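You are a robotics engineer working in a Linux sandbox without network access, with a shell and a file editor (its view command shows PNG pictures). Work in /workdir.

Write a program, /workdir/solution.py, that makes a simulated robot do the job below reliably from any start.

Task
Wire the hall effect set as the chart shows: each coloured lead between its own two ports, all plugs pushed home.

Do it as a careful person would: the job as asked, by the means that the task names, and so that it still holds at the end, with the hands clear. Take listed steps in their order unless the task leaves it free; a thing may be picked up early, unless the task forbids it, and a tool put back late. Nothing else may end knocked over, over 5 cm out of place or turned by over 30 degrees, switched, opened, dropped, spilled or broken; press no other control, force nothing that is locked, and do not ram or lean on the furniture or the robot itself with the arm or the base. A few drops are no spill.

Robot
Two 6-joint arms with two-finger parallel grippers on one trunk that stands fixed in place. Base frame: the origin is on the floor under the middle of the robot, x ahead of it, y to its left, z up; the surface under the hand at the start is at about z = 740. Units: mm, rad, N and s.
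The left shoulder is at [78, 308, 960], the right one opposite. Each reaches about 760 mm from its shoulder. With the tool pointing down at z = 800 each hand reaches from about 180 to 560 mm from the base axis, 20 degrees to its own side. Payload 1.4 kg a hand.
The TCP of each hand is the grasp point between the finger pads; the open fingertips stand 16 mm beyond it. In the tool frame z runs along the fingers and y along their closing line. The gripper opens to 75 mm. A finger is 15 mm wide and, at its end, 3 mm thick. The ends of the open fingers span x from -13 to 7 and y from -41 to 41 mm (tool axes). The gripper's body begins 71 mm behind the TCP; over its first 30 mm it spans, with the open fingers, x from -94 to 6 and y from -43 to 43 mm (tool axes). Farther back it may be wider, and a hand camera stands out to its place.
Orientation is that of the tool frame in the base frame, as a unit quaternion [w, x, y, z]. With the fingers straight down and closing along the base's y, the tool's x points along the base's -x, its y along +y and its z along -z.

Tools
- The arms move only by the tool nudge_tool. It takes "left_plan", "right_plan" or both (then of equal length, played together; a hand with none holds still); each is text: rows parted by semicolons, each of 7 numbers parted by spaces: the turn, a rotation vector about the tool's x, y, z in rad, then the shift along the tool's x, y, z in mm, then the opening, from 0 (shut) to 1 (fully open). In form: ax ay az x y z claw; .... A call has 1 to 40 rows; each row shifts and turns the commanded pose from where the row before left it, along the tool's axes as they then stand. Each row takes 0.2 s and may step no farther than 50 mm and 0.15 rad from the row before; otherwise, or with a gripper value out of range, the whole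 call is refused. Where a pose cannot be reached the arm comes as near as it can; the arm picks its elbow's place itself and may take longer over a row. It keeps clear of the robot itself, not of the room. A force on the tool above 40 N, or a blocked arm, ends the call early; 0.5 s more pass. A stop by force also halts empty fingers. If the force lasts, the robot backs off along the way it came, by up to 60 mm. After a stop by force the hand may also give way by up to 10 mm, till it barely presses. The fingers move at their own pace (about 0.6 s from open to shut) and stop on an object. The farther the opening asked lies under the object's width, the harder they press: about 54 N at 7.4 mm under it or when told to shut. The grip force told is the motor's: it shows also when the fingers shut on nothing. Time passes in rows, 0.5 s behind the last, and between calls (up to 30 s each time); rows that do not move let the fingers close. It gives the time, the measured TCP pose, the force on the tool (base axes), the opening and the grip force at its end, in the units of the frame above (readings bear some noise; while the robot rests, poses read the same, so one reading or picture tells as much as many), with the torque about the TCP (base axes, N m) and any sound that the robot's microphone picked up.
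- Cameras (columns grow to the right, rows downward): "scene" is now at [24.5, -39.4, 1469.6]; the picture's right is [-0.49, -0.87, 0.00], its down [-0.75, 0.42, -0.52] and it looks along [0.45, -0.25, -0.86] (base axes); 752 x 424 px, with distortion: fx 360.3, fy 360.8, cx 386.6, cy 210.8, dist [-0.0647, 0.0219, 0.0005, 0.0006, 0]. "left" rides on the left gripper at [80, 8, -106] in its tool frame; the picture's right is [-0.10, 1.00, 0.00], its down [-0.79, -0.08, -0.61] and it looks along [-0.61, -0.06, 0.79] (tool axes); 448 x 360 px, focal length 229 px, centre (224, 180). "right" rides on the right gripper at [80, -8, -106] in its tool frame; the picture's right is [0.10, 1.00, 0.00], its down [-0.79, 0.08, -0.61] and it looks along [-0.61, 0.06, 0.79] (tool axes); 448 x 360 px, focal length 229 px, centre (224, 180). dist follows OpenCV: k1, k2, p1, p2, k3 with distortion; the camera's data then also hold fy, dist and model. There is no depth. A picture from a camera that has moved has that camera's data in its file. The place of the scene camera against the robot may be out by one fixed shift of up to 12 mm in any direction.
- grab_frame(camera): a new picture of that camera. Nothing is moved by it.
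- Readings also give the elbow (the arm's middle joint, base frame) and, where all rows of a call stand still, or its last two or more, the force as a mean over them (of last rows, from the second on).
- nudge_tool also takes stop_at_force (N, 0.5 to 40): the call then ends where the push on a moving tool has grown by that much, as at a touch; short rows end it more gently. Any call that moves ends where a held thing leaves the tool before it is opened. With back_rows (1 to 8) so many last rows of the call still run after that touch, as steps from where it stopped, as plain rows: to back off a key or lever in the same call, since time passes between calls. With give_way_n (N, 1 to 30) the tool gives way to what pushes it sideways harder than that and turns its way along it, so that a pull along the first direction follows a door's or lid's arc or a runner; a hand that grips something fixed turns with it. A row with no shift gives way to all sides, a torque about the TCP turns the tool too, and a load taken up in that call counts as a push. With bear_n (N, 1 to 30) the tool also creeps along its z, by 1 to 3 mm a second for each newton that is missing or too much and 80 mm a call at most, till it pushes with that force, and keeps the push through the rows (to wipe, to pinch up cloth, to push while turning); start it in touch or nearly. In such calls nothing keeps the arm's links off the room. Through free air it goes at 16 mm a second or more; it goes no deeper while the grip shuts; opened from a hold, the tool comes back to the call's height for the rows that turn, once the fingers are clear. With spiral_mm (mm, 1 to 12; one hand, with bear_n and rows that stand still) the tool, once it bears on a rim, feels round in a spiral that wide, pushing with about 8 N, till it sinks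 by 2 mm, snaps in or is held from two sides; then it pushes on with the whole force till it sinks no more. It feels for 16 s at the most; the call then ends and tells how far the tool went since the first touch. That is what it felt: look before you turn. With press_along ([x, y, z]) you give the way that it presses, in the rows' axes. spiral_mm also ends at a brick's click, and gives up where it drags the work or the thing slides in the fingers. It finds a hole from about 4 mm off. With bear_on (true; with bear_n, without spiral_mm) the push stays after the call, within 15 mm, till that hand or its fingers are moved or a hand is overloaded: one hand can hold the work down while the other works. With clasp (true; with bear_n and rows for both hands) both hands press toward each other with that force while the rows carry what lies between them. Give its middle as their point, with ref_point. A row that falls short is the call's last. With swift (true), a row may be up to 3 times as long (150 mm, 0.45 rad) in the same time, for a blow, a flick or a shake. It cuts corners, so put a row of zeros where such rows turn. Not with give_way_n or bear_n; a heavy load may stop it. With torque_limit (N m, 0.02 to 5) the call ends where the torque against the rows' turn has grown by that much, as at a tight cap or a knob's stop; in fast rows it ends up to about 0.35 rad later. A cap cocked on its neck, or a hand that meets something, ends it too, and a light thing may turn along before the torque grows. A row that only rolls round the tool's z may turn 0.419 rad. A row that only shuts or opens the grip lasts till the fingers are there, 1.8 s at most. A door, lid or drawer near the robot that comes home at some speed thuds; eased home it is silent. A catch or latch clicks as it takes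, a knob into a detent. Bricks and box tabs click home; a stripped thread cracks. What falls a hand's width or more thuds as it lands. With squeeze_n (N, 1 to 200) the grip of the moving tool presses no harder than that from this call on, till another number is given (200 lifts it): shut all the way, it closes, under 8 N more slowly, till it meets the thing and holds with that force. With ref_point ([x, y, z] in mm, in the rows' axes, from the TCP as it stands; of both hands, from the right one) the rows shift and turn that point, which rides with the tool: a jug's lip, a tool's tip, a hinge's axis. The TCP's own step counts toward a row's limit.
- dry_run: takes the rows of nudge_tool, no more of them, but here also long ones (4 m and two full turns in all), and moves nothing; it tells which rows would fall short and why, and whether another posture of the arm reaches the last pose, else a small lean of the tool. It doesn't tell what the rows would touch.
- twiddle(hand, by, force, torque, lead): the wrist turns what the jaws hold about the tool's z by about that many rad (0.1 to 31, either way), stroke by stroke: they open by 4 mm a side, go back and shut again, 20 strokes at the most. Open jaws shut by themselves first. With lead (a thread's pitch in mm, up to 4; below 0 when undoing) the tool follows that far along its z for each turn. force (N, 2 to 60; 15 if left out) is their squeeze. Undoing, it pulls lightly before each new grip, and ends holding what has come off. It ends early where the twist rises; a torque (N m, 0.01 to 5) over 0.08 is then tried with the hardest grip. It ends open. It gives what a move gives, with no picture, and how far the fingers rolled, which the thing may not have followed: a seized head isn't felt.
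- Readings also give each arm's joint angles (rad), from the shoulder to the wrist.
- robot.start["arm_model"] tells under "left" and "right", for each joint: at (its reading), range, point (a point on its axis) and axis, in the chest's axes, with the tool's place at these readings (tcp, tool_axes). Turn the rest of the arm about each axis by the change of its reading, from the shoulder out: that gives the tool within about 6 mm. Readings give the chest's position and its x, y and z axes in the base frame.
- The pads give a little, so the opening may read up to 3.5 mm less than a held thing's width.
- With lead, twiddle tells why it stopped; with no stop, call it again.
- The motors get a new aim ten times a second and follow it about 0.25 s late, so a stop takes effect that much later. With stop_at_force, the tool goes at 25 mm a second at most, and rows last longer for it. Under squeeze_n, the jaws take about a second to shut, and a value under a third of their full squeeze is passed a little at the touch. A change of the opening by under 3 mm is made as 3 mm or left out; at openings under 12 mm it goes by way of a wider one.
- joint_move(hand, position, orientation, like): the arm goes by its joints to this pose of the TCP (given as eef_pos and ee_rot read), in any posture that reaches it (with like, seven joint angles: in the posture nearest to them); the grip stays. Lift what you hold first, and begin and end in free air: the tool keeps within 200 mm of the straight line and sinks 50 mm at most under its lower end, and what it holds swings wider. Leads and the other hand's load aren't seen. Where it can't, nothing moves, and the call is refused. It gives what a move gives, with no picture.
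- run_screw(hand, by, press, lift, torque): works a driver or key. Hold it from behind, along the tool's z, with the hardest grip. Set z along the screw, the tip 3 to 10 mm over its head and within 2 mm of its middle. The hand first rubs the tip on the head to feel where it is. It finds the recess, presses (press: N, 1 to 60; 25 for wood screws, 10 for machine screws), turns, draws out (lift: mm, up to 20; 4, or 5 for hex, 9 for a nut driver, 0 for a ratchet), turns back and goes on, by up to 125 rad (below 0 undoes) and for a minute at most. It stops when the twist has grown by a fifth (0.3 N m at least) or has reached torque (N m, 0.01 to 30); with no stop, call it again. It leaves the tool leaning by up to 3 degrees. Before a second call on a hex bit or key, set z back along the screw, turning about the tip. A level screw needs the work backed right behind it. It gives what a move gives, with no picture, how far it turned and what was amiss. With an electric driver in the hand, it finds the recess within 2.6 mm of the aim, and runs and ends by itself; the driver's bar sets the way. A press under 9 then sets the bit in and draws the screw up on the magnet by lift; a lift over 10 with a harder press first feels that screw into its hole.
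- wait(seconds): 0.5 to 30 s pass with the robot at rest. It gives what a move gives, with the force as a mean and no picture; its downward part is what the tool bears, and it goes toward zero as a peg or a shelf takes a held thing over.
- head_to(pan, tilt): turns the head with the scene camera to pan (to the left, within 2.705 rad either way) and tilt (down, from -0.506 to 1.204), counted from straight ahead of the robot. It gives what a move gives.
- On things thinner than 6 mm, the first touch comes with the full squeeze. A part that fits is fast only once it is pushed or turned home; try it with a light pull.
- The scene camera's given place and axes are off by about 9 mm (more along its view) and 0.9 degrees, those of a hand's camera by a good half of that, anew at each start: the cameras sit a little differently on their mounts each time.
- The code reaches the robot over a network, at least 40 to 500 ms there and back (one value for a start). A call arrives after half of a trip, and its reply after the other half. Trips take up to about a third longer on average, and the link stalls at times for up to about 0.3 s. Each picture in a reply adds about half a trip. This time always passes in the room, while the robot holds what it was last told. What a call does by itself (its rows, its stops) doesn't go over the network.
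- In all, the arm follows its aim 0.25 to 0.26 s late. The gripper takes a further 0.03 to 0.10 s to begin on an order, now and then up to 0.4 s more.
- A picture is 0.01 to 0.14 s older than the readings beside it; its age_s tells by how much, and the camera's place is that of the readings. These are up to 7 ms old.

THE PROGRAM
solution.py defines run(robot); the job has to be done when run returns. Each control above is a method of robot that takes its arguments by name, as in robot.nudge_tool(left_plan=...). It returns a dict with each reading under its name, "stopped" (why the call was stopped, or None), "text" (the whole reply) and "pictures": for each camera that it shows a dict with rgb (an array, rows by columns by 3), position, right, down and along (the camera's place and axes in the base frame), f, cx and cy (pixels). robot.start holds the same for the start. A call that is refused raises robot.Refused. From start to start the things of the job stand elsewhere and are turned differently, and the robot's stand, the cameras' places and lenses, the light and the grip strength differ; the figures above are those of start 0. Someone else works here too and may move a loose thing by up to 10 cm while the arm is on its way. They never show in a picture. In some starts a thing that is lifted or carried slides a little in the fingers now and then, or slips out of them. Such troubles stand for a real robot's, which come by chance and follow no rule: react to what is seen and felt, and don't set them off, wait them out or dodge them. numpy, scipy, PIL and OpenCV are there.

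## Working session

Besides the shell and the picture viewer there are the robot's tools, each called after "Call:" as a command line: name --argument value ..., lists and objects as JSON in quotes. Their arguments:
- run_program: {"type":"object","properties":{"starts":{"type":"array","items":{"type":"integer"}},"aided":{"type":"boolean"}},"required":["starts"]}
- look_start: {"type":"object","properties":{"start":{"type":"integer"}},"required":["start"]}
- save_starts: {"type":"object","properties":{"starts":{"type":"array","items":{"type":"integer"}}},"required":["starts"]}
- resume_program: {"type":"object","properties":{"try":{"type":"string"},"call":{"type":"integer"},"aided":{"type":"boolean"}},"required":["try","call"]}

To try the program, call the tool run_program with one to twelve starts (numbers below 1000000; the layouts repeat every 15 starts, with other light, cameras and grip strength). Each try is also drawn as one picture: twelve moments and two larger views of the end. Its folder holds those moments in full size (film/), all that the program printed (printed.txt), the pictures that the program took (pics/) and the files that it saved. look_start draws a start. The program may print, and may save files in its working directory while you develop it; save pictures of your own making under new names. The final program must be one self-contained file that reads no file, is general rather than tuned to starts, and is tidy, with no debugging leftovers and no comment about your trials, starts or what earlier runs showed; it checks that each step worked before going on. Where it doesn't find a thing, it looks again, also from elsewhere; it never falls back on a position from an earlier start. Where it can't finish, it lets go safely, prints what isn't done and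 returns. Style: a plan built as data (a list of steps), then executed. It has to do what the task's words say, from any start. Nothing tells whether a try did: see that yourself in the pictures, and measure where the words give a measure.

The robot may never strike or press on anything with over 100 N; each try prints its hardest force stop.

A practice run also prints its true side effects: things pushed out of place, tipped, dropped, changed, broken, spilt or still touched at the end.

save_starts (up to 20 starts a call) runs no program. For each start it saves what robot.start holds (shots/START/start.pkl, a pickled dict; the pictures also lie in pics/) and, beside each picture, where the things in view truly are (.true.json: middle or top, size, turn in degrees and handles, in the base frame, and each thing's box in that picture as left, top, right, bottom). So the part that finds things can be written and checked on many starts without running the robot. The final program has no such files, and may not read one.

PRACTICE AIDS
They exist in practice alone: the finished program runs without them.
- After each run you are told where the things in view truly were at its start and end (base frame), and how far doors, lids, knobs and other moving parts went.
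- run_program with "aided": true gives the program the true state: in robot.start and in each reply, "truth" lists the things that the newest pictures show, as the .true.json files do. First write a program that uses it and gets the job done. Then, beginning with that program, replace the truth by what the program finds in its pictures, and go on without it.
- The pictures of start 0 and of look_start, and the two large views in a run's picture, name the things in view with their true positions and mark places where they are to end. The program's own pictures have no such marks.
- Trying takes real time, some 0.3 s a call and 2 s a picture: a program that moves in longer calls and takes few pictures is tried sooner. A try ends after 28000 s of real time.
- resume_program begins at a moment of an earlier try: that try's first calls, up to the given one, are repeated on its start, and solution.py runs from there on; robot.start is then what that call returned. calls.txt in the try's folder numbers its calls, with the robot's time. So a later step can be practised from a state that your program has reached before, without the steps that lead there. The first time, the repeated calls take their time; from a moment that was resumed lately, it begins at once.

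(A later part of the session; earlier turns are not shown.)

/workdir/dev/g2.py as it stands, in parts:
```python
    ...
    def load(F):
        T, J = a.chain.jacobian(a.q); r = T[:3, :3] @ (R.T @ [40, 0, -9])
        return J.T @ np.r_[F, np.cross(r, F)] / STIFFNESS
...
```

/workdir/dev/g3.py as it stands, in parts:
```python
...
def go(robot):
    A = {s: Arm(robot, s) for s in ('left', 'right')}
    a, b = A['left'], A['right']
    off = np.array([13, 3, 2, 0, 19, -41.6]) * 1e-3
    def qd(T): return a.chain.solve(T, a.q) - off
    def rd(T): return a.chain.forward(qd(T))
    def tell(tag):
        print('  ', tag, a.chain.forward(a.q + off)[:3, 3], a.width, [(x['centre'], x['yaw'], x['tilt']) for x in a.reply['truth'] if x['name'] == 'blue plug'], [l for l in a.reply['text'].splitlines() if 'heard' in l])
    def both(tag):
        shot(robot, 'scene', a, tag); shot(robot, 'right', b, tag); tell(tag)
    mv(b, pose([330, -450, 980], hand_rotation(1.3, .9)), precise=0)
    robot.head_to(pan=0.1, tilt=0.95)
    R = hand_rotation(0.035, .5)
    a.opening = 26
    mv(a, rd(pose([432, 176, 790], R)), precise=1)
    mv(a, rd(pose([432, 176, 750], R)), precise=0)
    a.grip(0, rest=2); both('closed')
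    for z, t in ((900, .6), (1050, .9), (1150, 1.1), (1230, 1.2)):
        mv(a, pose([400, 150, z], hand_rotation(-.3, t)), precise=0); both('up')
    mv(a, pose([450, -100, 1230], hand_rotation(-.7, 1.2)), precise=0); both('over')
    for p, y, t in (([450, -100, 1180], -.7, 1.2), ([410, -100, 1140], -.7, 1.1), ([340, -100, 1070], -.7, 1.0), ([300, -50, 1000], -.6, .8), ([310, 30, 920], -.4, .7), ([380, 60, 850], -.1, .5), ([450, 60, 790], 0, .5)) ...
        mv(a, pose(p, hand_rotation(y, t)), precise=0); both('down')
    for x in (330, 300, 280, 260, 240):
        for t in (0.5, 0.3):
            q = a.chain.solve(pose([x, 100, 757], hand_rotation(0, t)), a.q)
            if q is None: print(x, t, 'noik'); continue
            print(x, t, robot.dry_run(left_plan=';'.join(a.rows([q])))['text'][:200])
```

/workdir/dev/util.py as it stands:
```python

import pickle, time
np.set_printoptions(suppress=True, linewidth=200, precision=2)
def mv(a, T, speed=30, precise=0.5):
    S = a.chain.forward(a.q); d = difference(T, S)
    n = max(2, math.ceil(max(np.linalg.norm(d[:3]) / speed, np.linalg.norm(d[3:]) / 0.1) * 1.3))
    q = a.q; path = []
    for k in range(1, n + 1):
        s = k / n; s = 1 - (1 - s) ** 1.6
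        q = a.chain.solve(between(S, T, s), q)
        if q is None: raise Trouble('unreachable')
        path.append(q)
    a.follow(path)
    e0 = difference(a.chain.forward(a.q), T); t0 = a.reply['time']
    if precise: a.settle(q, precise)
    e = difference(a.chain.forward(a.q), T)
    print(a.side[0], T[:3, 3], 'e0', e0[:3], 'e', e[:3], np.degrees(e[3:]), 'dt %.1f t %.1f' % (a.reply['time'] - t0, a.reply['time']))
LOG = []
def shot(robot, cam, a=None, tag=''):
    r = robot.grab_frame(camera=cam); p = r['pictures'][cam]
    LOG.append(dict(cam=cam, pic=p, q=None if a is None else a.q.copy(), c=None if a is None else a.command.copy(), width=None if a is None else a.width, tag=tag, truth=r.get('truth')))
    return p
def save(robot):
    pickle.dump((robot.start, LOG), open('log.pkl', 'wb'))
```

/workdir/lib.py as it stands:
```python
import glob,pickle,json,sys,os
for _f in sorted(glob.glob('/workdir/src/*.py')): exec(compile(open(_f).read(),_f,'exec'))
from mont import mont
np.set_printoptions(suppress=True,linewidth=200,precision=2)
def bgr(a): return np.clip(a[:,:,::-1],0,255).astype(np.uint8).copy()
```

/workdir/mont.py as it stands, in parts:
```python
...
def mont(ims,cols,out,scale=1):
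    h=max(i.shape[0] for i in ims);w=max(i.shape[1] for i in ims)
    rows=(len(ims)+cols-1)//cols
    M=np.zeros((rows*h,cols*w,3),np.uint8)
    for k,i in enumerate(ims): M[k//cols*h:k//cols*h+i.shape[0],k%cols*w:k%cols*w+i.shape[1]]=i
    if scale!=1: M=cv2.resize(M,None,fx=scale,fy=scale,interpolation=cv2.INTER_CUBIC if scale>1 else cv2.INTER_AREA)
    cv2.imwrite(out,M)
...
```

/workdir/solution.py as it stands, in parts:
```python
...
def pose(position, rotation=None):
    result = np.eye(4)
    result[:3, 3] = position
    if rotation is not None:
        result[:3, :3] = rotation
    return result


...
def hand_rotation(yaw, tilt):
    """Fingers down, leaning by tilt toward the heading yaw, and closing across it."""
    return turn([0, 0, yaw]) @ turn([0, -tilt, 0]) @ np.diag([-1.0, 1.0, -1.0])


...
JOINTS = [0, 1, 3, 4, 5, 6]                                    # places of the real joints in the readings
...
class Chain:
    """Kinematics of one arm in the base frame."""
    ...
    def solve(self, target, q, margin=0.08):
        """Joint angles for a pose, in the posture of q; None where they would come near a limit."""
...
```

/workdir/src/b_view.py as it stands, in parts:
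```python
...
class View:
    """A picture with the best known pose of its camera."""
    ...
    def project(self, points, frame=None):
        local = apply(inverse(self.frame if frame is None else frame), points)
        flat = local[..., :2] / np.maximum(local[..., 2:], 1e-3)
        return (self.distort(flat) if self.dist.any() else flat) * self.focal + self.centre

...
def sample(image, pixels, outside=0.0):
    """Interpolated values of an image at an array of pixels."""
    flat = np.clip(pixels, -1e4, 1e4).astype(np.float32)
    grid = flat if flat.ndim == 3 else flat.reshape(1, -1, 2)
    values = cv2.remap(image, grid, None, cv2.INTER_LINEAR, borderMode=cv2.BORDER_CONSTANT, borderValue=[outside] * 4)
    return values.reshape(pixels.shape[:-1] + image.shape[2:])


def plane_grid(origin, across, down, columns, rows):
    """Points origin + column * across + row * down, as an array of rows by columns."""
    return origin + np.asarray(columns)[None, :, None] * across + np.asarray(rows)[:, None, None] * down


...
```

View /workdir/start0/pics/000_scene.png

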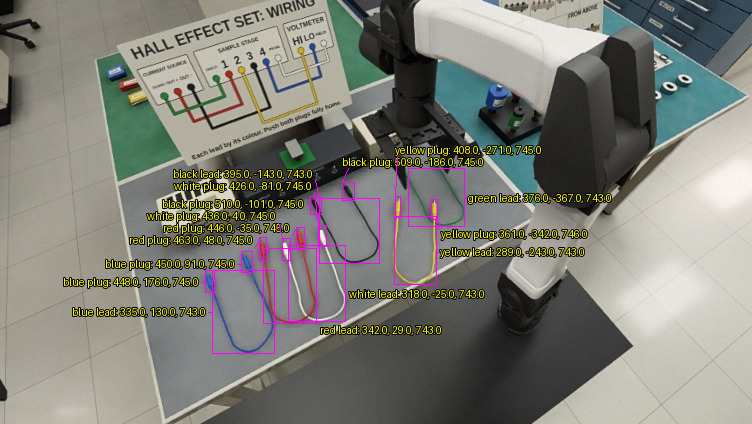

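```bash
cd /workdir && cat ba.py && cat ba6.py; ls start0/pics shots/0 shots/0/pics; cat mont.py
```

```text
exec(open('src/a_arm.py').read()); exec(open('src/b_view.py').read())
import pickle,sys
from mont import mont
np.set_printoptions(suppress=True,linewidth=200,precision=2)
st,L=pickle.load(open('runs/005_start0/log.pkl','rb'))
SY=np.array([292,246,200,115,69,23,-23,-69,-115,-200,-246,-292.]); DARK=np.abs(SY)>150
ROW=pose([562,-115,770])
def pattern(dark,scale,blur):
    n=int(10.5*scale); g=np.arange(-n,n+1)/scale; r=np.hypot(*np.meshgrid(g,g))
    ed=lambda R:1/(1+np.exp(np.clip((r-R)/(0.6*blur),-30,30)))
    return (-ed(7) if dark else ed(7)-ed(2.5)),(r<10).astype(np.float32)
def cands(v,row):
    cols=np.arange(-420,420,1.);rows=np.arange(-70,70,1.)
    G=plane_grid(row[:3,3],-row[:3,1],-row[:3,2],cols,rows); im=sample(v.grey,v.project(G))
    out=[]
    for dark in(0,1):
        s=correlate(im,*pattern(dark,1,0.9))
        for r,c in peaks(s,0.72,9): out.append((dark,v.project(G[r,c]),s[r,c]))
    return out,im
def fine(v,row,uv,dark):
    P=v.on_plane(uv,row[:3,3],row[:3,0]); g=np.arange(-42,43)/3
    G=plane_grid(P,-row[:3,1],-row[:3,2],g,g); im=sample(v.grey,v.project(G))
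    s=correlate(im,*pattern(dark,3,0.7)); w=s[33:52,33:52]; r,c=np.unravel_index(w.argmax(),w.shape); o=peak_offset(w,r,c)
    return v.project(P-row[:3,2]*(r+o[0]-9)/3-row[:3,1]*(c+o[1]-9)/3),w.max(),im
obs=[];ims=[];pat={0:[],1:[]}
S=apply(ROW,np.c_[0*SY,SY,0*SY])
for k,l in enumerate(L):
    if l['cam']=='scene': continue
    v=View(l['pic']); C,im=cands(v,ROW); F0=v.frame.copy()
    best=(0,)
    for (a,b) in itertools.combinations(range(len(C)),2):
        for i in np.flatnonzero(DARK==C[a][0]):
            if np.linalg.norm(v.project(S[i])-C[a][1])>60: continue
            for j in np.flatnonzero(DARK==C[b][0]):
                if i==j or np.linalg.norm(v.project(S[j])-C[b][1])>60: continue
                r1=v.rays(np.array([C[a][1],C[b][1]]));r1/=np.linalg.norm(r1,axis=1)[:,None]
                r2=S[[i,j]]-F0[:3,3];r2/=np.linalg.norm(r2,axis=1)[:,None]
                u,_,vt=np.linalg.svd(r2.T@r1);R=u@np.diag([1,1,np.linalg.det(u@vt)])@vt
                ang=np.linalg.norm(turn_vector(R))
                if ang>0.2: continue
                uv=v.project(S,pose(F0[:3,3],R@F0[:3,:3])); m={}
                for n in range(12):
                    d=[np.linalg.norm(uv[n]-c[1]) if c[0]==DARK[n] else 99 for c in C]
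                    if min(d)<7: m[n]=(int(np.argmin(d)),min(d))
                sc=sum(1-0.05*d for _,d in m.values())-ang*3
                if sc>best[0]: best=(sc,m,R)
    if best[0]<1: print(k,'none',len(C)); continue
    v.frame=pose(F0[:3,3],best[2]@F0[:3,:3]); o={}
    for n,(c,_) in best[1].items():
        uv,s,p=fine(v,ROW,C[c][1],DARK[n])
        if s>0.8: o[n]=uv
        if s>0.9 and np.linalg.norm(S[n]-F0[:3,3])<200: pat[int(DARK[n])].append(p)
    print(k,l['cam'],np.degrees(turn_vector(best[2])),list(o))
    obs.append((k,o,v.frame))
pickle.dump(obs,open('/tmp/obs.pkl','wb'))
mont([cv2.cvtColor(np.clip(p*1.5,0,255).astype(np.uint8),cv2.COLOR_GRAY2BGR) for p in pat[0][:8]+pat[1][:8]],8,'v/a.png',2.5)
from lib import *
st,L=pickle.load(open('runs/005_start0/log.pkl','rb'));obs=pickle.load(open('/tmp/obs.pkl','rb'));PO=[p for p in pickle.load(open('/tmp/po.pkl','rb')) if p[4]>.8]
SY=np.array([290,245,200,112.5,67.5,22.5,-22.5,-67.5,-112.5,-200,-245,-290.])
ch={s:Chain(st['arm_model'][s],np.array([0,0,960.])) for s in('left','right')}
mount={s:inverse(ch[s].forward(l['q']))@camera_pose(l['pic']) for s in ch for l in L if l['cam']==s}
V={k:View(L[k]['pic']) for k,_,_ in obs}
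for side in ch:
  ob=[o for o in obs if L[o[0]]['cam']==side]
  for name,pr in (('joints',[.1]*6+[5]*3+[.01]*3+[1e-6]*6+[1e-6]*6),('gain',[.1]*6+[5]*3+[.01]*3+[.03]*6+[1e-6]*6),('play',[.1]*6+[5]*3+[.01]*3+[1e-6]*6+[.01]*6),('both',[.1]*6+[5]*3+[.01]*3+[.03]*6+[.01]*6)):
    pr=np.array(pr+[5,5,3,.005,2]);q0=np.mean([L[k]['q'] for k,_,_ in ob],0)
    def parts(y):
        S=apply(pose(np.array([553,-111,774.5])+y[24:27],turn([0,0,y[27]])),np.c_[0*SY,SY,0*SY]);out=[]
        for k,o,_ in ob:
            q=L[k]['q'];F=ch[side].forward(q+y[:6]+y[12:18]*(q-q0)+y[18:24]*np.clip((L[k]['c']-q)/FRICTION_LAG*2,-1,1))@mount[side]@small_pose(y[6:12])
            out.append((k,V[k].project(S[list(o)],F)-np.array(list(o.values())),np.array([V[k].project([c+h*(12+y[28]),c-h*(18-y[28])],F)-uv for kk,uv,c,h,_ in PO if kk==k]).reshape(-1,2)))
        return out
    def r2(y): return np.concatenate([np.r_[a.ravel(),b.ravel()*.6] for _,a,b in parts(y)]+[y/pr])
    s=least_squares(r2,np.zeros(29),x_scale=pr,loss='soft_l1',max_nfev=30);y=s.x
    print(side,name,(y[:6]*1e3).round(),y[6:9].round(1),(y[9:12]*1e3).round(),'gain',(y[12:18]*1e3).round(),'play',(y[18:24]*1e3).round(1),y[24:27],(y[27]*1e3).round(),y[28].round(1),'cost %.0f'%s.cost)
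    if side=='right' and name in('joints','both'):
        for k,a,b in parts(y): print('   ',k,np.median(a,0),np.abs(a-np.median(a,0)).max().round(1),b.round(0)[::2].tolist())
shots/0:
pics
start.pkl

shots/0/pics:
000_left.json
000_left.png
000_left.true.json
000_right.json
000_right.png
000_right.true.json
000_scene.json
000_scene.png
000_scene.true.json

start0/pics:
000_left.json
000_left.png
000_right.json
000_right.png
000_scene.json
000_scene.png
import sys,cv2,numpy as np
def mont(ims,cols,out,scale=1):
    h=max(i.shape[0] for i in ims);w=max(i.shape[1] for i in ims)
    rows=(len(ims)+cols-1)//cols
    M=np.zeros((rows*h,cols*w,3),np.uint8)
    for k,i in enumerate(ims): M[k//cols*h:k//cols*h+i.shape[0],k%cols*w:k%cols*w+i.shape[1]]=i
    if scale!=1: M=cv2.resize(M,None,fx=scale,fy=scale,interpolation=cv2.INTER_CUBIC if scale>1 else cv2.INTER_AREA)
    cv2.imwrite(out,M)
if __name__=='__main__':
    out,cols,scale=sys.argv[1],int(sys.argv[2]),float(sys.argv[3])
    ims=[]
    for f in sys.argv[4:]:
        i=cv2.imread(f)
        if i.shape[:2]==(360,448): i=i[::-1,::-1].copy()
        cv2.putText(i,f.split('/')[-1][:-4],(2,12),0,0.4,(0,255,255),1)
        ims.append(i)
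    mont(ims,cols,out,scale)
```

```bash
cd /workdir && sed -i 's/mv(b, pose(\[330, -450, 980\], hand_rotation(1.3, .9)), precise=0)/mv(b, pose([300, -450, 980], hand_rotation(0.6, .4)), precise=0)/' dev/g3.py && cat src/*.py dev/util.py dev/g3.py > solution.py && python3 -c "
from lib import *
st=pickle.load(open('shots/0/start.pkl','rb'))
for s in ('left','right'):
    c=Chain(st['arm_model'][s],np.array([0,0,960.])); print(c.low,c.high); print(c.points); print(c.axes)
c=Chain(st['arm_model']['left'],np.array([0,0,960.])); q=np.array(st['left_joint angles'])[JOINTS]
for p,y,t in [([400,150,z],-.3,t) for z,t in ((900, .6), (1050, .9), (1150, 1.1), (1230, 1.2))]+[([450,-100,1230],-.7,1.2)]+list((([450, -100, 1180], -.7, 1.2), ([410, -100, 1140], -.7, 1.1), ([340, -100, 1070], -.7, 1.0), ([300, -50, 1000], -.6, .8), ([310, 30, 920], -.4, .7), ([380, 60, 850], -.1, .5), ([450, 60, 790], 0, .5))):
    r=c.solve(pose(p,hand_rotation(y,t)),q); print(p,r)
c=Chain(st['arm_model']['right'],np.array([0,0,960.])); q=np.array(st['right_joint angles'])[JOINTS]
print(c.solve(pose([300,-450,980],hand_rotation(.6,.4)),q))
"
```

```text
[-2.58 -1.54  0.62 -1.54  0.03 -2.06] [3.02 2.06 3.05 1.54 3.11 2.06]
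[[  60.   300.   919.1]
 [  78.4  307.7  960. ]
 [ 106.8  319.6 1222.2]
 [ 339.   417.1 1236.2]
 [ 373.1  431.5 1160.9]
 [ 335.3  416.3 1126.9]]
[[ 0.    0.   -1.  ]
 [-0.39  0.92  0.  ]
 [-0.39  0.92  0.  ]
 [-0.39  0.92  0.  ]
 [ 0.92  0.39 -0.03]
 [ 0.04 -0.    1.  ]]
[-2.58 -1.54  0.62 -1.54  0.03 -2.06] [3.02 2.06 3.05 1.54 3.11 2.06]
[[  60.  -300.   919.1]
 [  79.7 -296.8  960. ]
 [  96.8 -294.1 1223.4]
 [ 345.3 -254.5 1241.2]
 [ 385.5 -248.2 1167.9]
 [ 347.  -253.7 1132. ]]
[[ 0.    0.    1.  ]
 [-0.16  0.99  0.  ]
 [-0.16  0.99  0.  ]
 [-0.16  0.99  0.  ]
 [-0.99 -0.16 -0.02]
 [ 0.01  0.02 -1.  ]]
[400, 150, 900] [0.44 0.08 2.14 0.33 1.65 0.11]
[400, 150, 1050] [ 0.46 -0.23  1.97  0.5   1.7   0.1 ]
[400, 150, 1150] [ 0.48 -0.3   1.76  0.59  1.73  0.08]
[400, 150, 1230] [ 0.48 -0.24  1.45  0.73  1.74  0.07]
[450, -100, 1230] None
[450, -100, 1180] [0.83 0.4  0.98 0.56 1.69 0.05]
[410, -100, 1140] [0.9  0.31 1.2  0.55 1.75 0.09]
[340, -100, 1070] [1.04 0.17 1.57 0.43 1.85 0.19]
[300, -50, 1000] [1.06 0.08 1.81 0.5  1.9  0.33]
[310, 30, 920] [0.92 0.01 2.16 0.34 1.9  0.42]
[380, 60, 850] [0.7  0.37 1.95 0.4  1.85 0.54]
[450, 60, 790] [0.6  0.67 1.74 0.31 1.85 0.54]
[-0.64 -0.03  1.84  1.19  1.19 -1.21]
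```

```bash
cd /workdir && sed -i 's/mv(a, pose(\[450, -100, 1230\], hand_rotation(-.7, 1.2))/mv(a, pose([430, -70, 1210], hand_rotation(-.7, 1.2))/' dev/g3.py && cat src/*.py dev/util.py dev/g3.py > solution.py
```

```text
(no output)
```

Call:
run_program --starts '[0]' --aided true

```text
start 0: the program ran to its end; ended at 50 s after 57 calls; force stops 0; side effects: hs blue lead a is still touched; picture: runs/010_start0/film.png
truly, at the start (base frame, mm): blue lead middle [335.0, 130.0, 743.0]; blue plug middle [448.0, 176.0, 745.0], turned -88.0 degrees; blue plug middle [450.0, 91.0, 745.0], turned -88.0 degrees; red lead middle [342.0, 29.0, 743.0]; red plug middle [463.0, 48.0, 745.0], turned -101.0 degrees; red plug middle [446.0, -35.0, 745.0], turned -101.0 degrees; white lead middle [318.0, -25.0, 743.0]; white plug middle [436.0, 4.0, 745.0], turned -97.0 degrees; white plug middle [426.0, -81.0, 745.0], turned -97.0 degrees; black lead middle [395.0, -143.0, 743.0]; black plug middle [510.0, -101.0, 745.0], turned -91.0 degrees; black plug middle [509.0, -186.0, 745.0], turned -91.0 degrees; yellow lead middle [289.0, -243.0, 743.0]; yellow plug middle [408.0, -271.0, 745.0], turned -124.0 degrees; yellow plug middle [361.0, -342.0, 746.0], turned -123.0 degrees; green lead middle [376.0, -367.0, 743.0]
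truly, at the end (base frame, mm): blue lead middle [327.0, 33.0, 752.0]; blue plug middle [466.0, 58.0, 779.0], turned -93.0 degrees; blue plug middle [403.0, -51.0, 746.0], turned -108.0 degrees; red lead middle [342.0, 29.0, 743.0]; red plug middle [463.0, 48.0, 745.0], turned -101.0 degrees; red plug middle [446.0, -35.0, 745.0], turned -101.0 degrees; white lead middle [318.0, -25.0, 743.0]; white plug middle [436.0, 4.0, 745.0], turned -97.0 degrees; white plug middle [426.0, -81.0, 746.0], turned -97.0 degrees; black lead middle [395.0, -143.0, 743.0]; black plug middle [510.0, -101.0, 745.0], turned -91.0 degrees; black plug middle [509.0, -186.0, 745.0], turned -91.0 degrees; yellow lead middle [289.0, -243.0, 743.0]; yellow plug middle [408.0, -271.0, 745.0], turned -124.0 degrees; yellow plug middle [361.0, -342.0, 746.0], turned -123.0 degrees; green lead middle [376.0, -367.0, 743.0]
5  -99.26 1068.54] 9.9 [([355.0, -117.0, 1066.0], -131.0, 119), ([401.0, -66.0, 748.0], 86.0, 77)] []
l [ 300.  -50. 1000.] e0 [ 0.4  -1.19  2.16] e [ 0.4  -1.19  2.16] [-0.3  -0.15 -0.04] dt 0.0 t 40.0
   down [ 299.17  -50.59 1000.81] 9.9 [([316.0, -66.0, 995.0], -125.0, 108), ([400.0, -61.0, 746.0], 75.0, 90)] []
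l [310.  30. 920.] e0 [-0.01 -2.05  3.13] e [-0.01 -2.05  3.13] [-0.16 -0.35 -0.29] dt 0.0 t 42.6
   down [309.    29.15 922.04] 9.9 [([326.0, 17.0, 916.0], -115.0, 103), ([401.0, -57.0, 746.0], -105.0, 90)] []
l [380.  60. 850.] e0 [-1.78 -1.55 -1.74] e [-1.78 -1.55 -1.74] [ 0.03 -0.15 -0.15] dt 0.0 t 45.4
   down [376.42  59.34 847.05] 9.9 [([396.0, 54.0, 838.0], -98.0, 92), ([403.0, -52.0, 746.0], -108.0, 90)] []
l [450.  60. 790.] e0 [-1.69 -0.53 -0.41] e [-1.69 -0.53 -0.41] [ 0.26  0.06 -0.59] dt 0.0 t 47.9
   down [445.85  59.68 788.24] 9.9 [([466.0, 58.0, 779.0], -93.0, 91), ([403.0, -51.0, 746.0], -108.0, 90)] []
330 0.5 every row is in reach
330 0.3 every row is in reach
300 0.5 left hand would fall short: row 4 (row 4: the arm would meet the robot's body; short by 13.0 mm and 0.0 rad; no clear posture reaches the last pose from here; it does with the tool turned by [-0.157, 
300 0.3 every row is in reach
280 0.5 left hand would fall short: row 4 (row 4: the arm would meet the robot's body; short by 35.0 mm and 0.0 rad; no clear posture reaches the last pose from here; it does with the tool turned by [-0.332, 
280 0.3 left hand would fall short: row 4 (row 4: the arm would meet the robot's body; short by 22.0 mm and 0.017 rad; no clear posture reaches the last pose from here; it does with the tool turned by [-0.175
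260 0.5 left hand would fall short: row 4, 5 (row 4: the arm would meet the robot's body; short by 14.0 mm and 0.0 rad; no clear posture reaches the last pose from here; it does with the tool turned by [0.0, 
260 0.3 left hand would fall short: row 5 (row 5: the arm would meet the robot's body; short by 41.0 mm and 0.035 rad; no clear posture reaches the last pose from here; it does with the tool turned by [0.0, 0
240 0.5 left hand would fall short: row 4, 5 (row 4: the arm would meet the robot's body; short by 31.0 mm and 0.0 rad; no clear posture reaches the last pose from here; it does with the tool turned by [0.0, 
240 0.3 left hand would fall short: row 4, 5 (row 4: the arm would meet the robot's body; short by 21.0 mm and 0.017 rad; no clear posture reaches the last pose from here; it does with the tool turned by [0.0
```

```bash
cd /workdir && cut -c1-220 runs/010_start0/printed.txt | grep -v '^l ' ; python3 -c "
from lib import *
st,L=pickle.load(open('runs/010_start0/log.pkl','rb'))
mont([bgr(l['pic']['rgb'])[:, 100:652] for l in L if l['cam']=='scene'][:12],4,'v/a.png',0.85)
"; ls -la v/a.png
```

```text
r [ 300. -450.  980.] e0 [-0.97  0.29 -2.72] e [-0.97  0.29 -2.72] [ 0.32  0.56 -0.08] dt 0.0 t 2.8
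   closed [428.11 174.33 753.82] 9.9 [([449.0, 175.0, 746.0], -88.0, 90), ([450.0, 91.0, 745.0], -88.0, 90)] []
   up [399.15 151.76 898.26] 9.9 [([419.0, 146.0, 892.0], -108.0, 97), ([451.0, 85.0, 745.0], -95.0, 90)] []
   up [ 398.34  150.61 1049.23] 9.9 [([416.0, 143.0, 1050.0], -108.0, 114), ([451.0, 81.0, 748.0], 101.0, 76)] []
   up [ 397.93  151.11 1149.44] 9.9 [([414.0, 143.0, 1155.0], -107.0, 125), ([369.0, 141.0, 767.0], 83.0, 12)] []
   up [ 403.33  148.67 1224.45] 9.9 [([418.0, 140.0, 1232.0], -107.0, 130), ([373.0, 145.0, 831.0], 78.0, 3)] []
   over [ 429.54  -71.77 1204.34] 9.9 [([443.0, -88.0, 1208.0], -129.0, 130), ([407.0, -61.0, 808.0], 55.0, 2)] []
   down [ 448.74 -102.65 1167.9 ] 9.9 [([463.0, -119.0, 1170.0], -130.0, 128), ([426.0, -64.0, 772.0], 50.0, 3)] []
   down [ 408.22 -100.38 1136.57] 9.9 [([423.0, -118.0, 1137.0], -130.0, 124), ([414.0, -67.0, 764.0], 63.0, 33)] []
   down [ 339.65  -99.26 1068.54] 9.9 [([355.0, -117.0, 1066.0], -131.0, 119), ([401.0, -66.0, 748.0], 86.0, 77)] []
   down [ 299.17  -50.59 1000.81] 9.9 [([316.0, -66.0, 995.0], -125.0, 108), ([400.0, -61.0, 746.0], 75.0, 90)] []
   down [309.    29.15 922.04] 9.9 [([326.0, 17.0, 916.0], -115.0, 103), ([401.0, -57.0, 746.0], -105.0, 90)] []
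   down [376.42  59.34 847.05] 9.9 [([396.0, 54.0, 838.0], -98.0, 92), ([403.0, -52.0, 746.0], -108.0, 90)] []
   down [445.85  59.68 788.24] 9.9 [([466.0, 58.0, 779.0], -93.0, 91), ([403.0, -51.0, 746.0], -108.0, 90)] []
330 0.5 every row is in reach
330 0.3 every row is in reach
300 0.5 left hand would fall short: row 4 (row 4: the arm would meet the robot's body; short by 13.0 mm and 0.0 rad; no clear posture reaches the last pose from here; it does with the tool turned by [-0.157, 
300 0.3 every row is in reach
280 0.5 left hand would fall short: row 4 (row 4: the arm would meet the robot's body; short by 35.0 mm and 0.0 rad; no clear posture reaches the last pose from here; it does with the tool turned by [-0.332, 
280 0.3 left hand would fall short: row 4 (row 4: the arm would meet the robot's body; short by 22.0 mm and 0.017 rad; no clear posture reaches the last pose from here; it does with the tool turned by [-0.175
260 0.5 left hand would fall short: row 4, 5 (row 4: the arm would meet the robot's body; short by 14.0 mm and 0.0 rad; no clear posture reaches the last pose from here; it does with the tool turned by [0.0, 
260 0.3 left hand would fall short: row 5 (row 5: the arm would meet the robot's body; short by 41.0 mm and 0.035 rad; no clear posture reaches the last pose from here; it does with the tool turned by [0.0, 0
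240 0.5 left hand would fall short: row 4, 5 (row 4: the arm would meet the robot's body; short by 31.0 mm and 0.0 rad; no clear posture reaches the last pose from here; it does with the tool turned by [0.0, 
240 0.3 left hand would fall short: row 4, 5 (row 4: the arm would meet the robot's body; short by 21.0 mm and 0.017 rad; no clear posture reaches the last pose from here; it does with the tool turned by [0.0
-rw-r--r-- 1 agent agent 2878502 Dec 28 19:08 v/a.png
```

View /workdir/v/a.png

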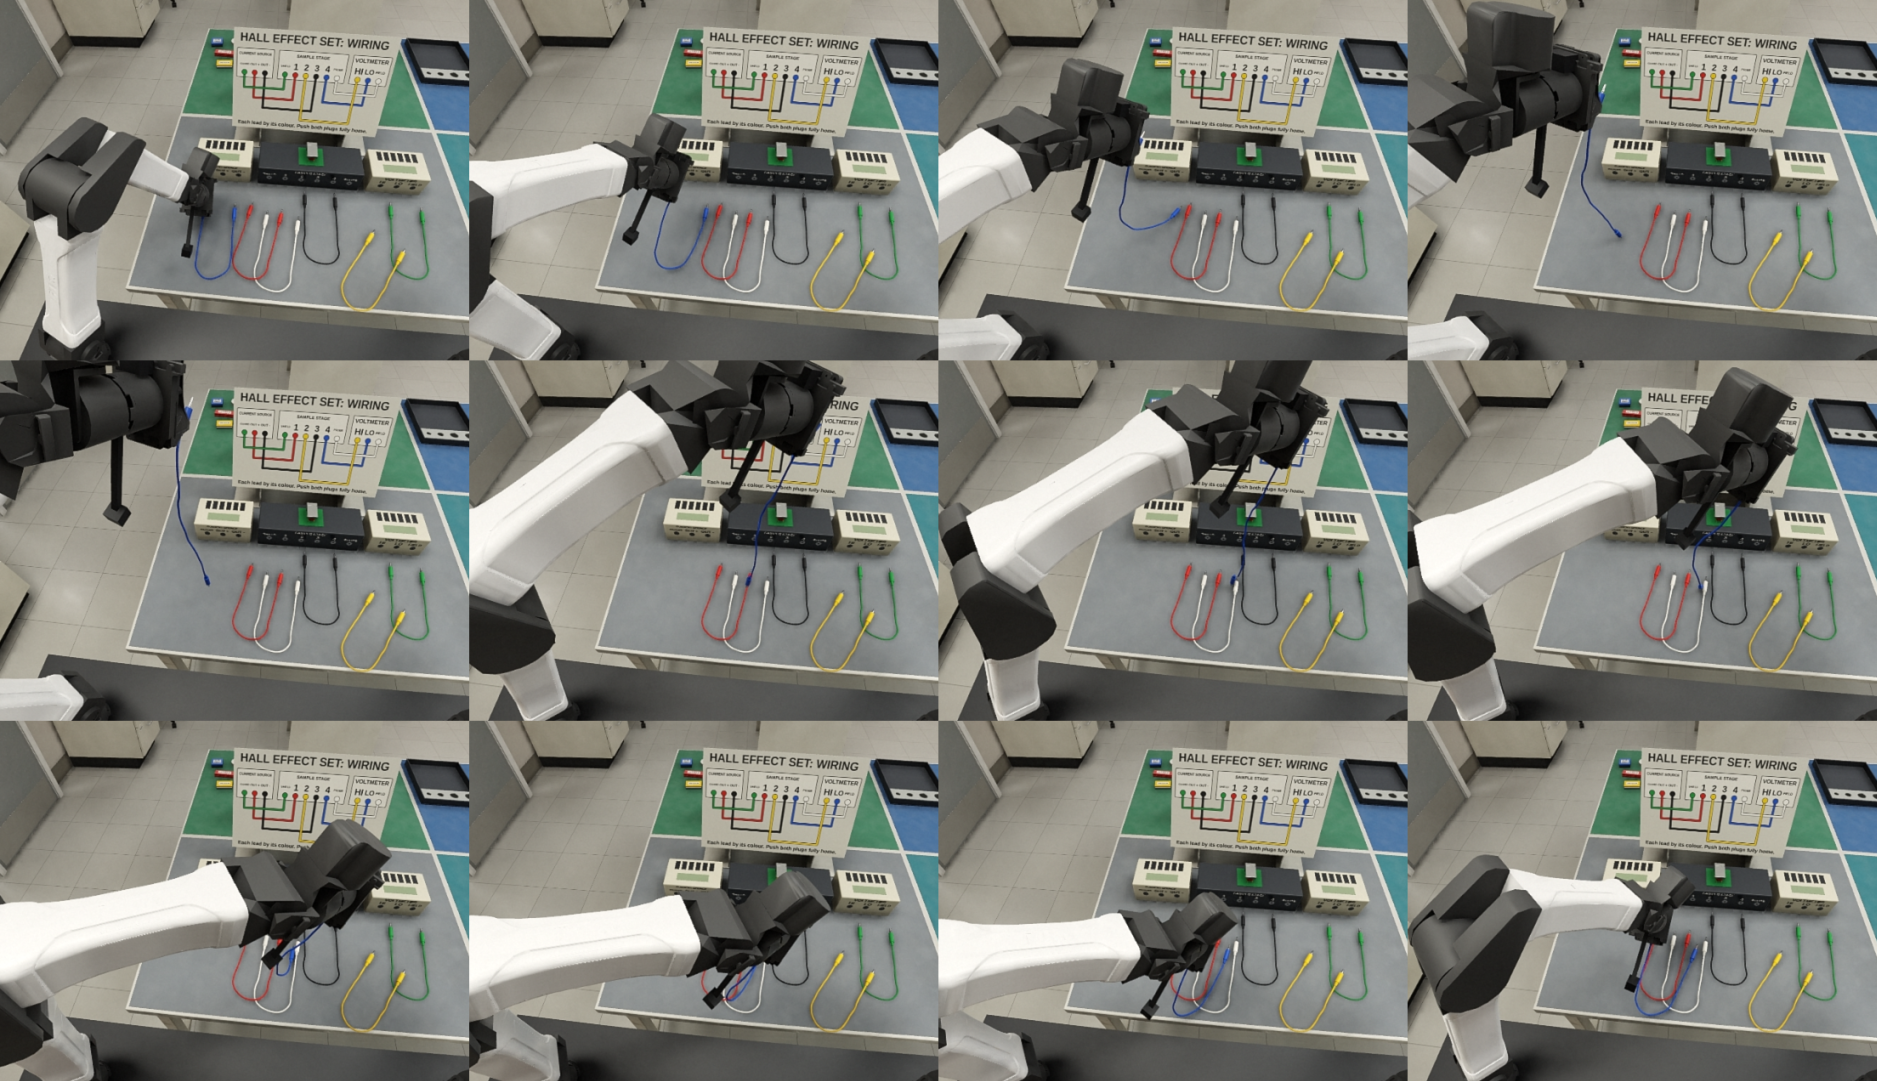

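```bash
cd /workdir
python3 -c "
from lib import *
ims=[]
for k in range(15):
    st=pickle.load(open(f'shots/{k}/start.pkl','rb'))
    v=View(st['pictures']['scene'])
    G=plane_grid(np.array([760,480,743.]),np.array([0,-1.,0]),np.array([-1.,0,0]),np.arange(0,1040,1.7),np.arange(0,600,1.7))
    im=bgr(sample(v.rgb,v.project(G)))
    cv2.putText(im,str(k),(4,16),0,.6,(0,255,255),2)
    for y in (-400,-200,0,200,400): cv2.line(im,(int((480-y)/1.7),345),(int((480-y)/1.7),353),(0,0,255),1)
    for x in (300,400,500,600): cv2.line(im,(0,int((760-x)/1.7)),(8,int((760-x)/1.7)),(0,0,255),1)
    ims.append(im); print(k,st['head pan, tilt'],st['chest position'],v.frame[:3,3])
mont(ims,3,'v/a.png')
"
```

```text
0 [-0.51, 1.028] [-0.2, 0.2, 960.0] [  24.5  -39.4 1469.6]
1 [-0.237, 1.103] [-0.1, -0.1, 960.1] [  25.9  -17.4 1463.8]
2 [0.023, 1.058] [-0.0, -0.1, 960.0] [  32.1    1.8 1467.2]
3 [0.173, 1.087] [-0.1, 0.1, 960.0] [  28.4   13.  1465.1]
4 [-0.295, 1.127] [0.1, 0.2, 959.8] [  22.7  -20.9 1462. ]
5 [-0.122, 0.909] [0.1, -0.1, 960.0] [  43.5  -11.  1479.8]
6 [-0.152, 0.918] [0.1, -0.1, 959.9] [  42.5  -13.5 1478.9]
7 [-0.318, 1.108] [0.0, 0.2, 959.9] [  24.   -23.1 1463.4]
8 [0.126, 1.11] [-0.0, -0.1, 959.7] [  26.7    9.1 1463.2]
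9 [-0.339, 1.093] [-0.1, -0.1, 959.9] [  24.7  -24.9 1464.6]
10 [-0.316, 1.105] [0.0, 0.0, 960.1] [  24.2  -22.9 1463.7]
11 [-0.3, 1.119] [0.1, 0.1, 959.9] [  23.4  -21.5 1462.7]
12 [0.197, 1.117] [-0.0, 0.0, 959.9] [  25.3   14.2 1462.8]
13 [-0.178, 1.061] [-0.1, -0.1, 959.9] [  30.6  -13.7 1467.1]
14 [-0.354, 1.112] [-0.0, -0.0, 960.1] [  22.7  -25.4 1463.2]
```

View /workdir/v/a.png

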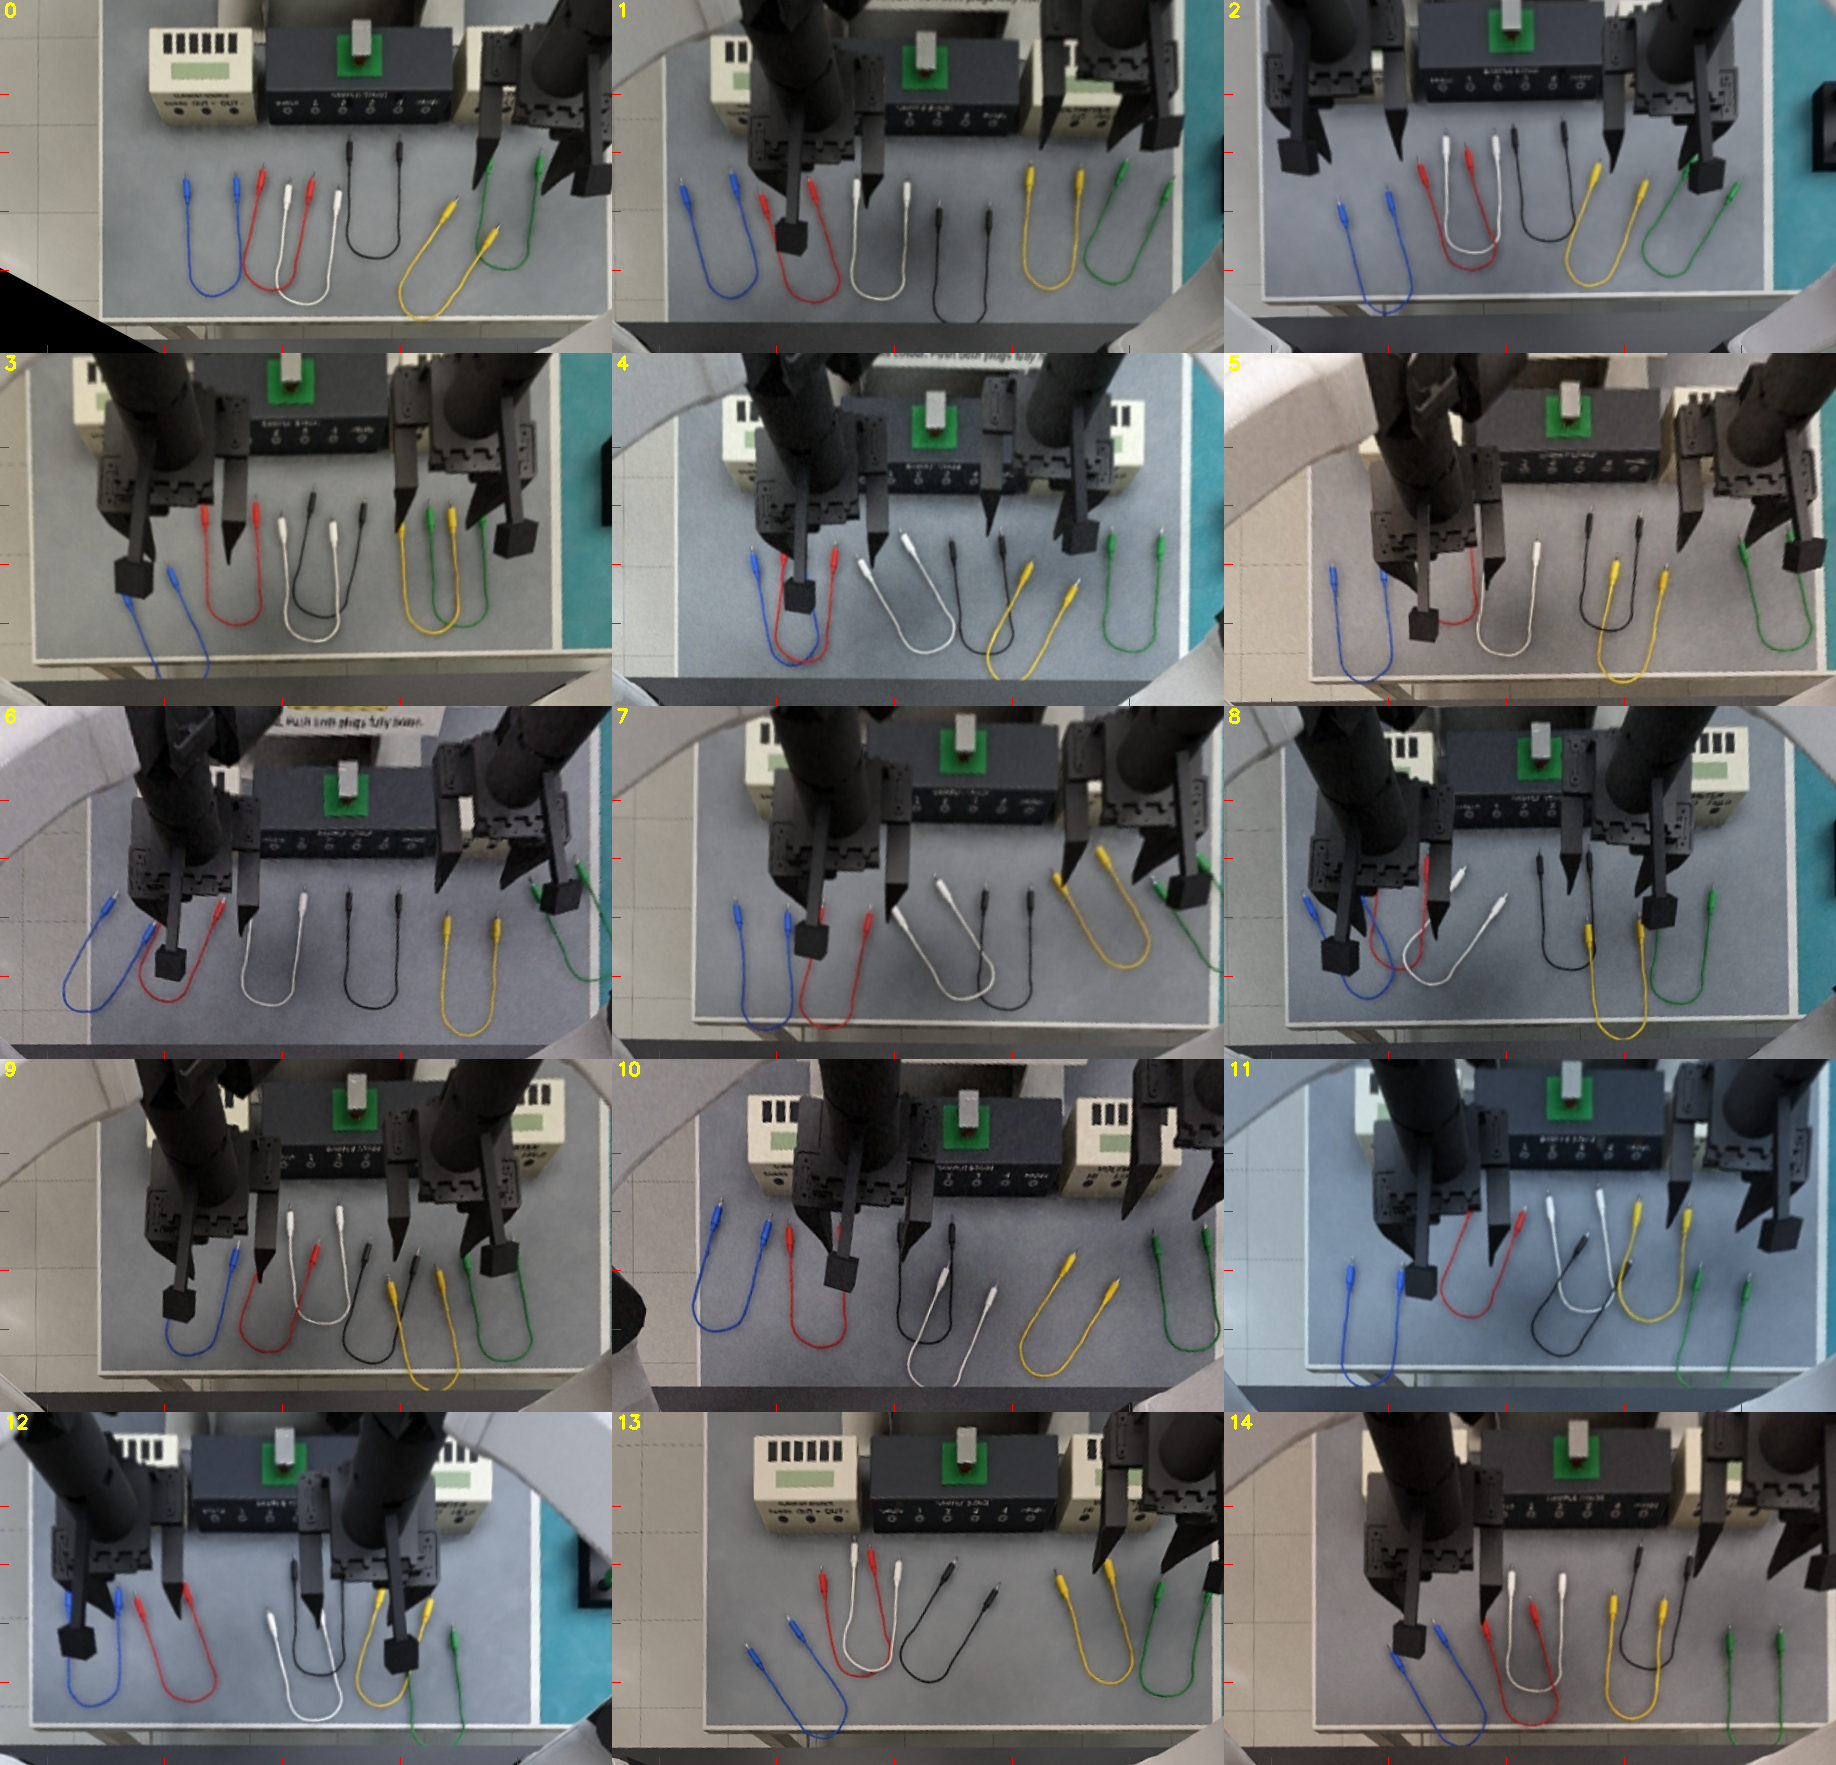

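```bash
cd /workdir && python3 -c "
from lib import *
st,L=pickle.load(open('runs/010_start0/log.pkl','rb'))
S=[l for l in L if l['cam']=='scene']
v=View(S[4]['pic'])
a=bgr(v.rgb)[20:220,340:640]
a=cv2.resize(a,None,fx=4,fy=4,interpolation=cv2.INTER_CUBIC)
G=plane_grid(np.array([720,290,810.]),np.array([0,-1.,0]),np.array([-1.,0,0]),np.arange(0,800,2/3),np.arange(0,240,2/3))
im=bgr(sample(v.rgb,v.project(G)))
for y in range(-500,300,50): cv2.line(im,(int((290-y)*1.5),350),(int((290-y)*1.5),360),(0,0,255),1); cv2.putText(im,str(y),(int((290-y)*1.5)-12,345),0,.35,(0,0,255),1)
for x in range(500,720,20): cv2.line(im,(0,int((720-x)*1.5)),(8,int((720-x)*1.5)),(0,0,255),1); cv2.putText(im,str(x),(10,int((720-x)*1.5)+4),0,.35,(0,0,255),1)
cv2.imwrite('v/a.png',np.vstack([a,im]))
st,L=pickle.load(open('runs/007_start0/log.pkl','rb'))
print([(l['cam'],l['tag'],l['width']) for l in L])
ims=[bgr(l['pic']['rgb'])[::-1,::-1] for l in L if l['cam']=='left']
mont([bgr(st['pictures']['left']['rgb'])[::-1,::-1]]+ims[:5],3,'v/b.png',1.4)
"
```

```text
[('left', 'open', 74.9), ('right', 'open', 74.9), ('left', 'pre', 26.6), ('right', 'pre', 74.9), ('left', 'touch', 26.6), ('right', 'touch', 74.9), ('left', 'closed', 9.9), ('right', 'closed', 74.9), ('left', 'lifted', 9.9), ('right', 'lifted', 74.9), ('left', 'near', 9.9), ('right', 'near', 74.9), ('left', 'near2', 9.9), ('right', 'near2', 74.9)]
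```

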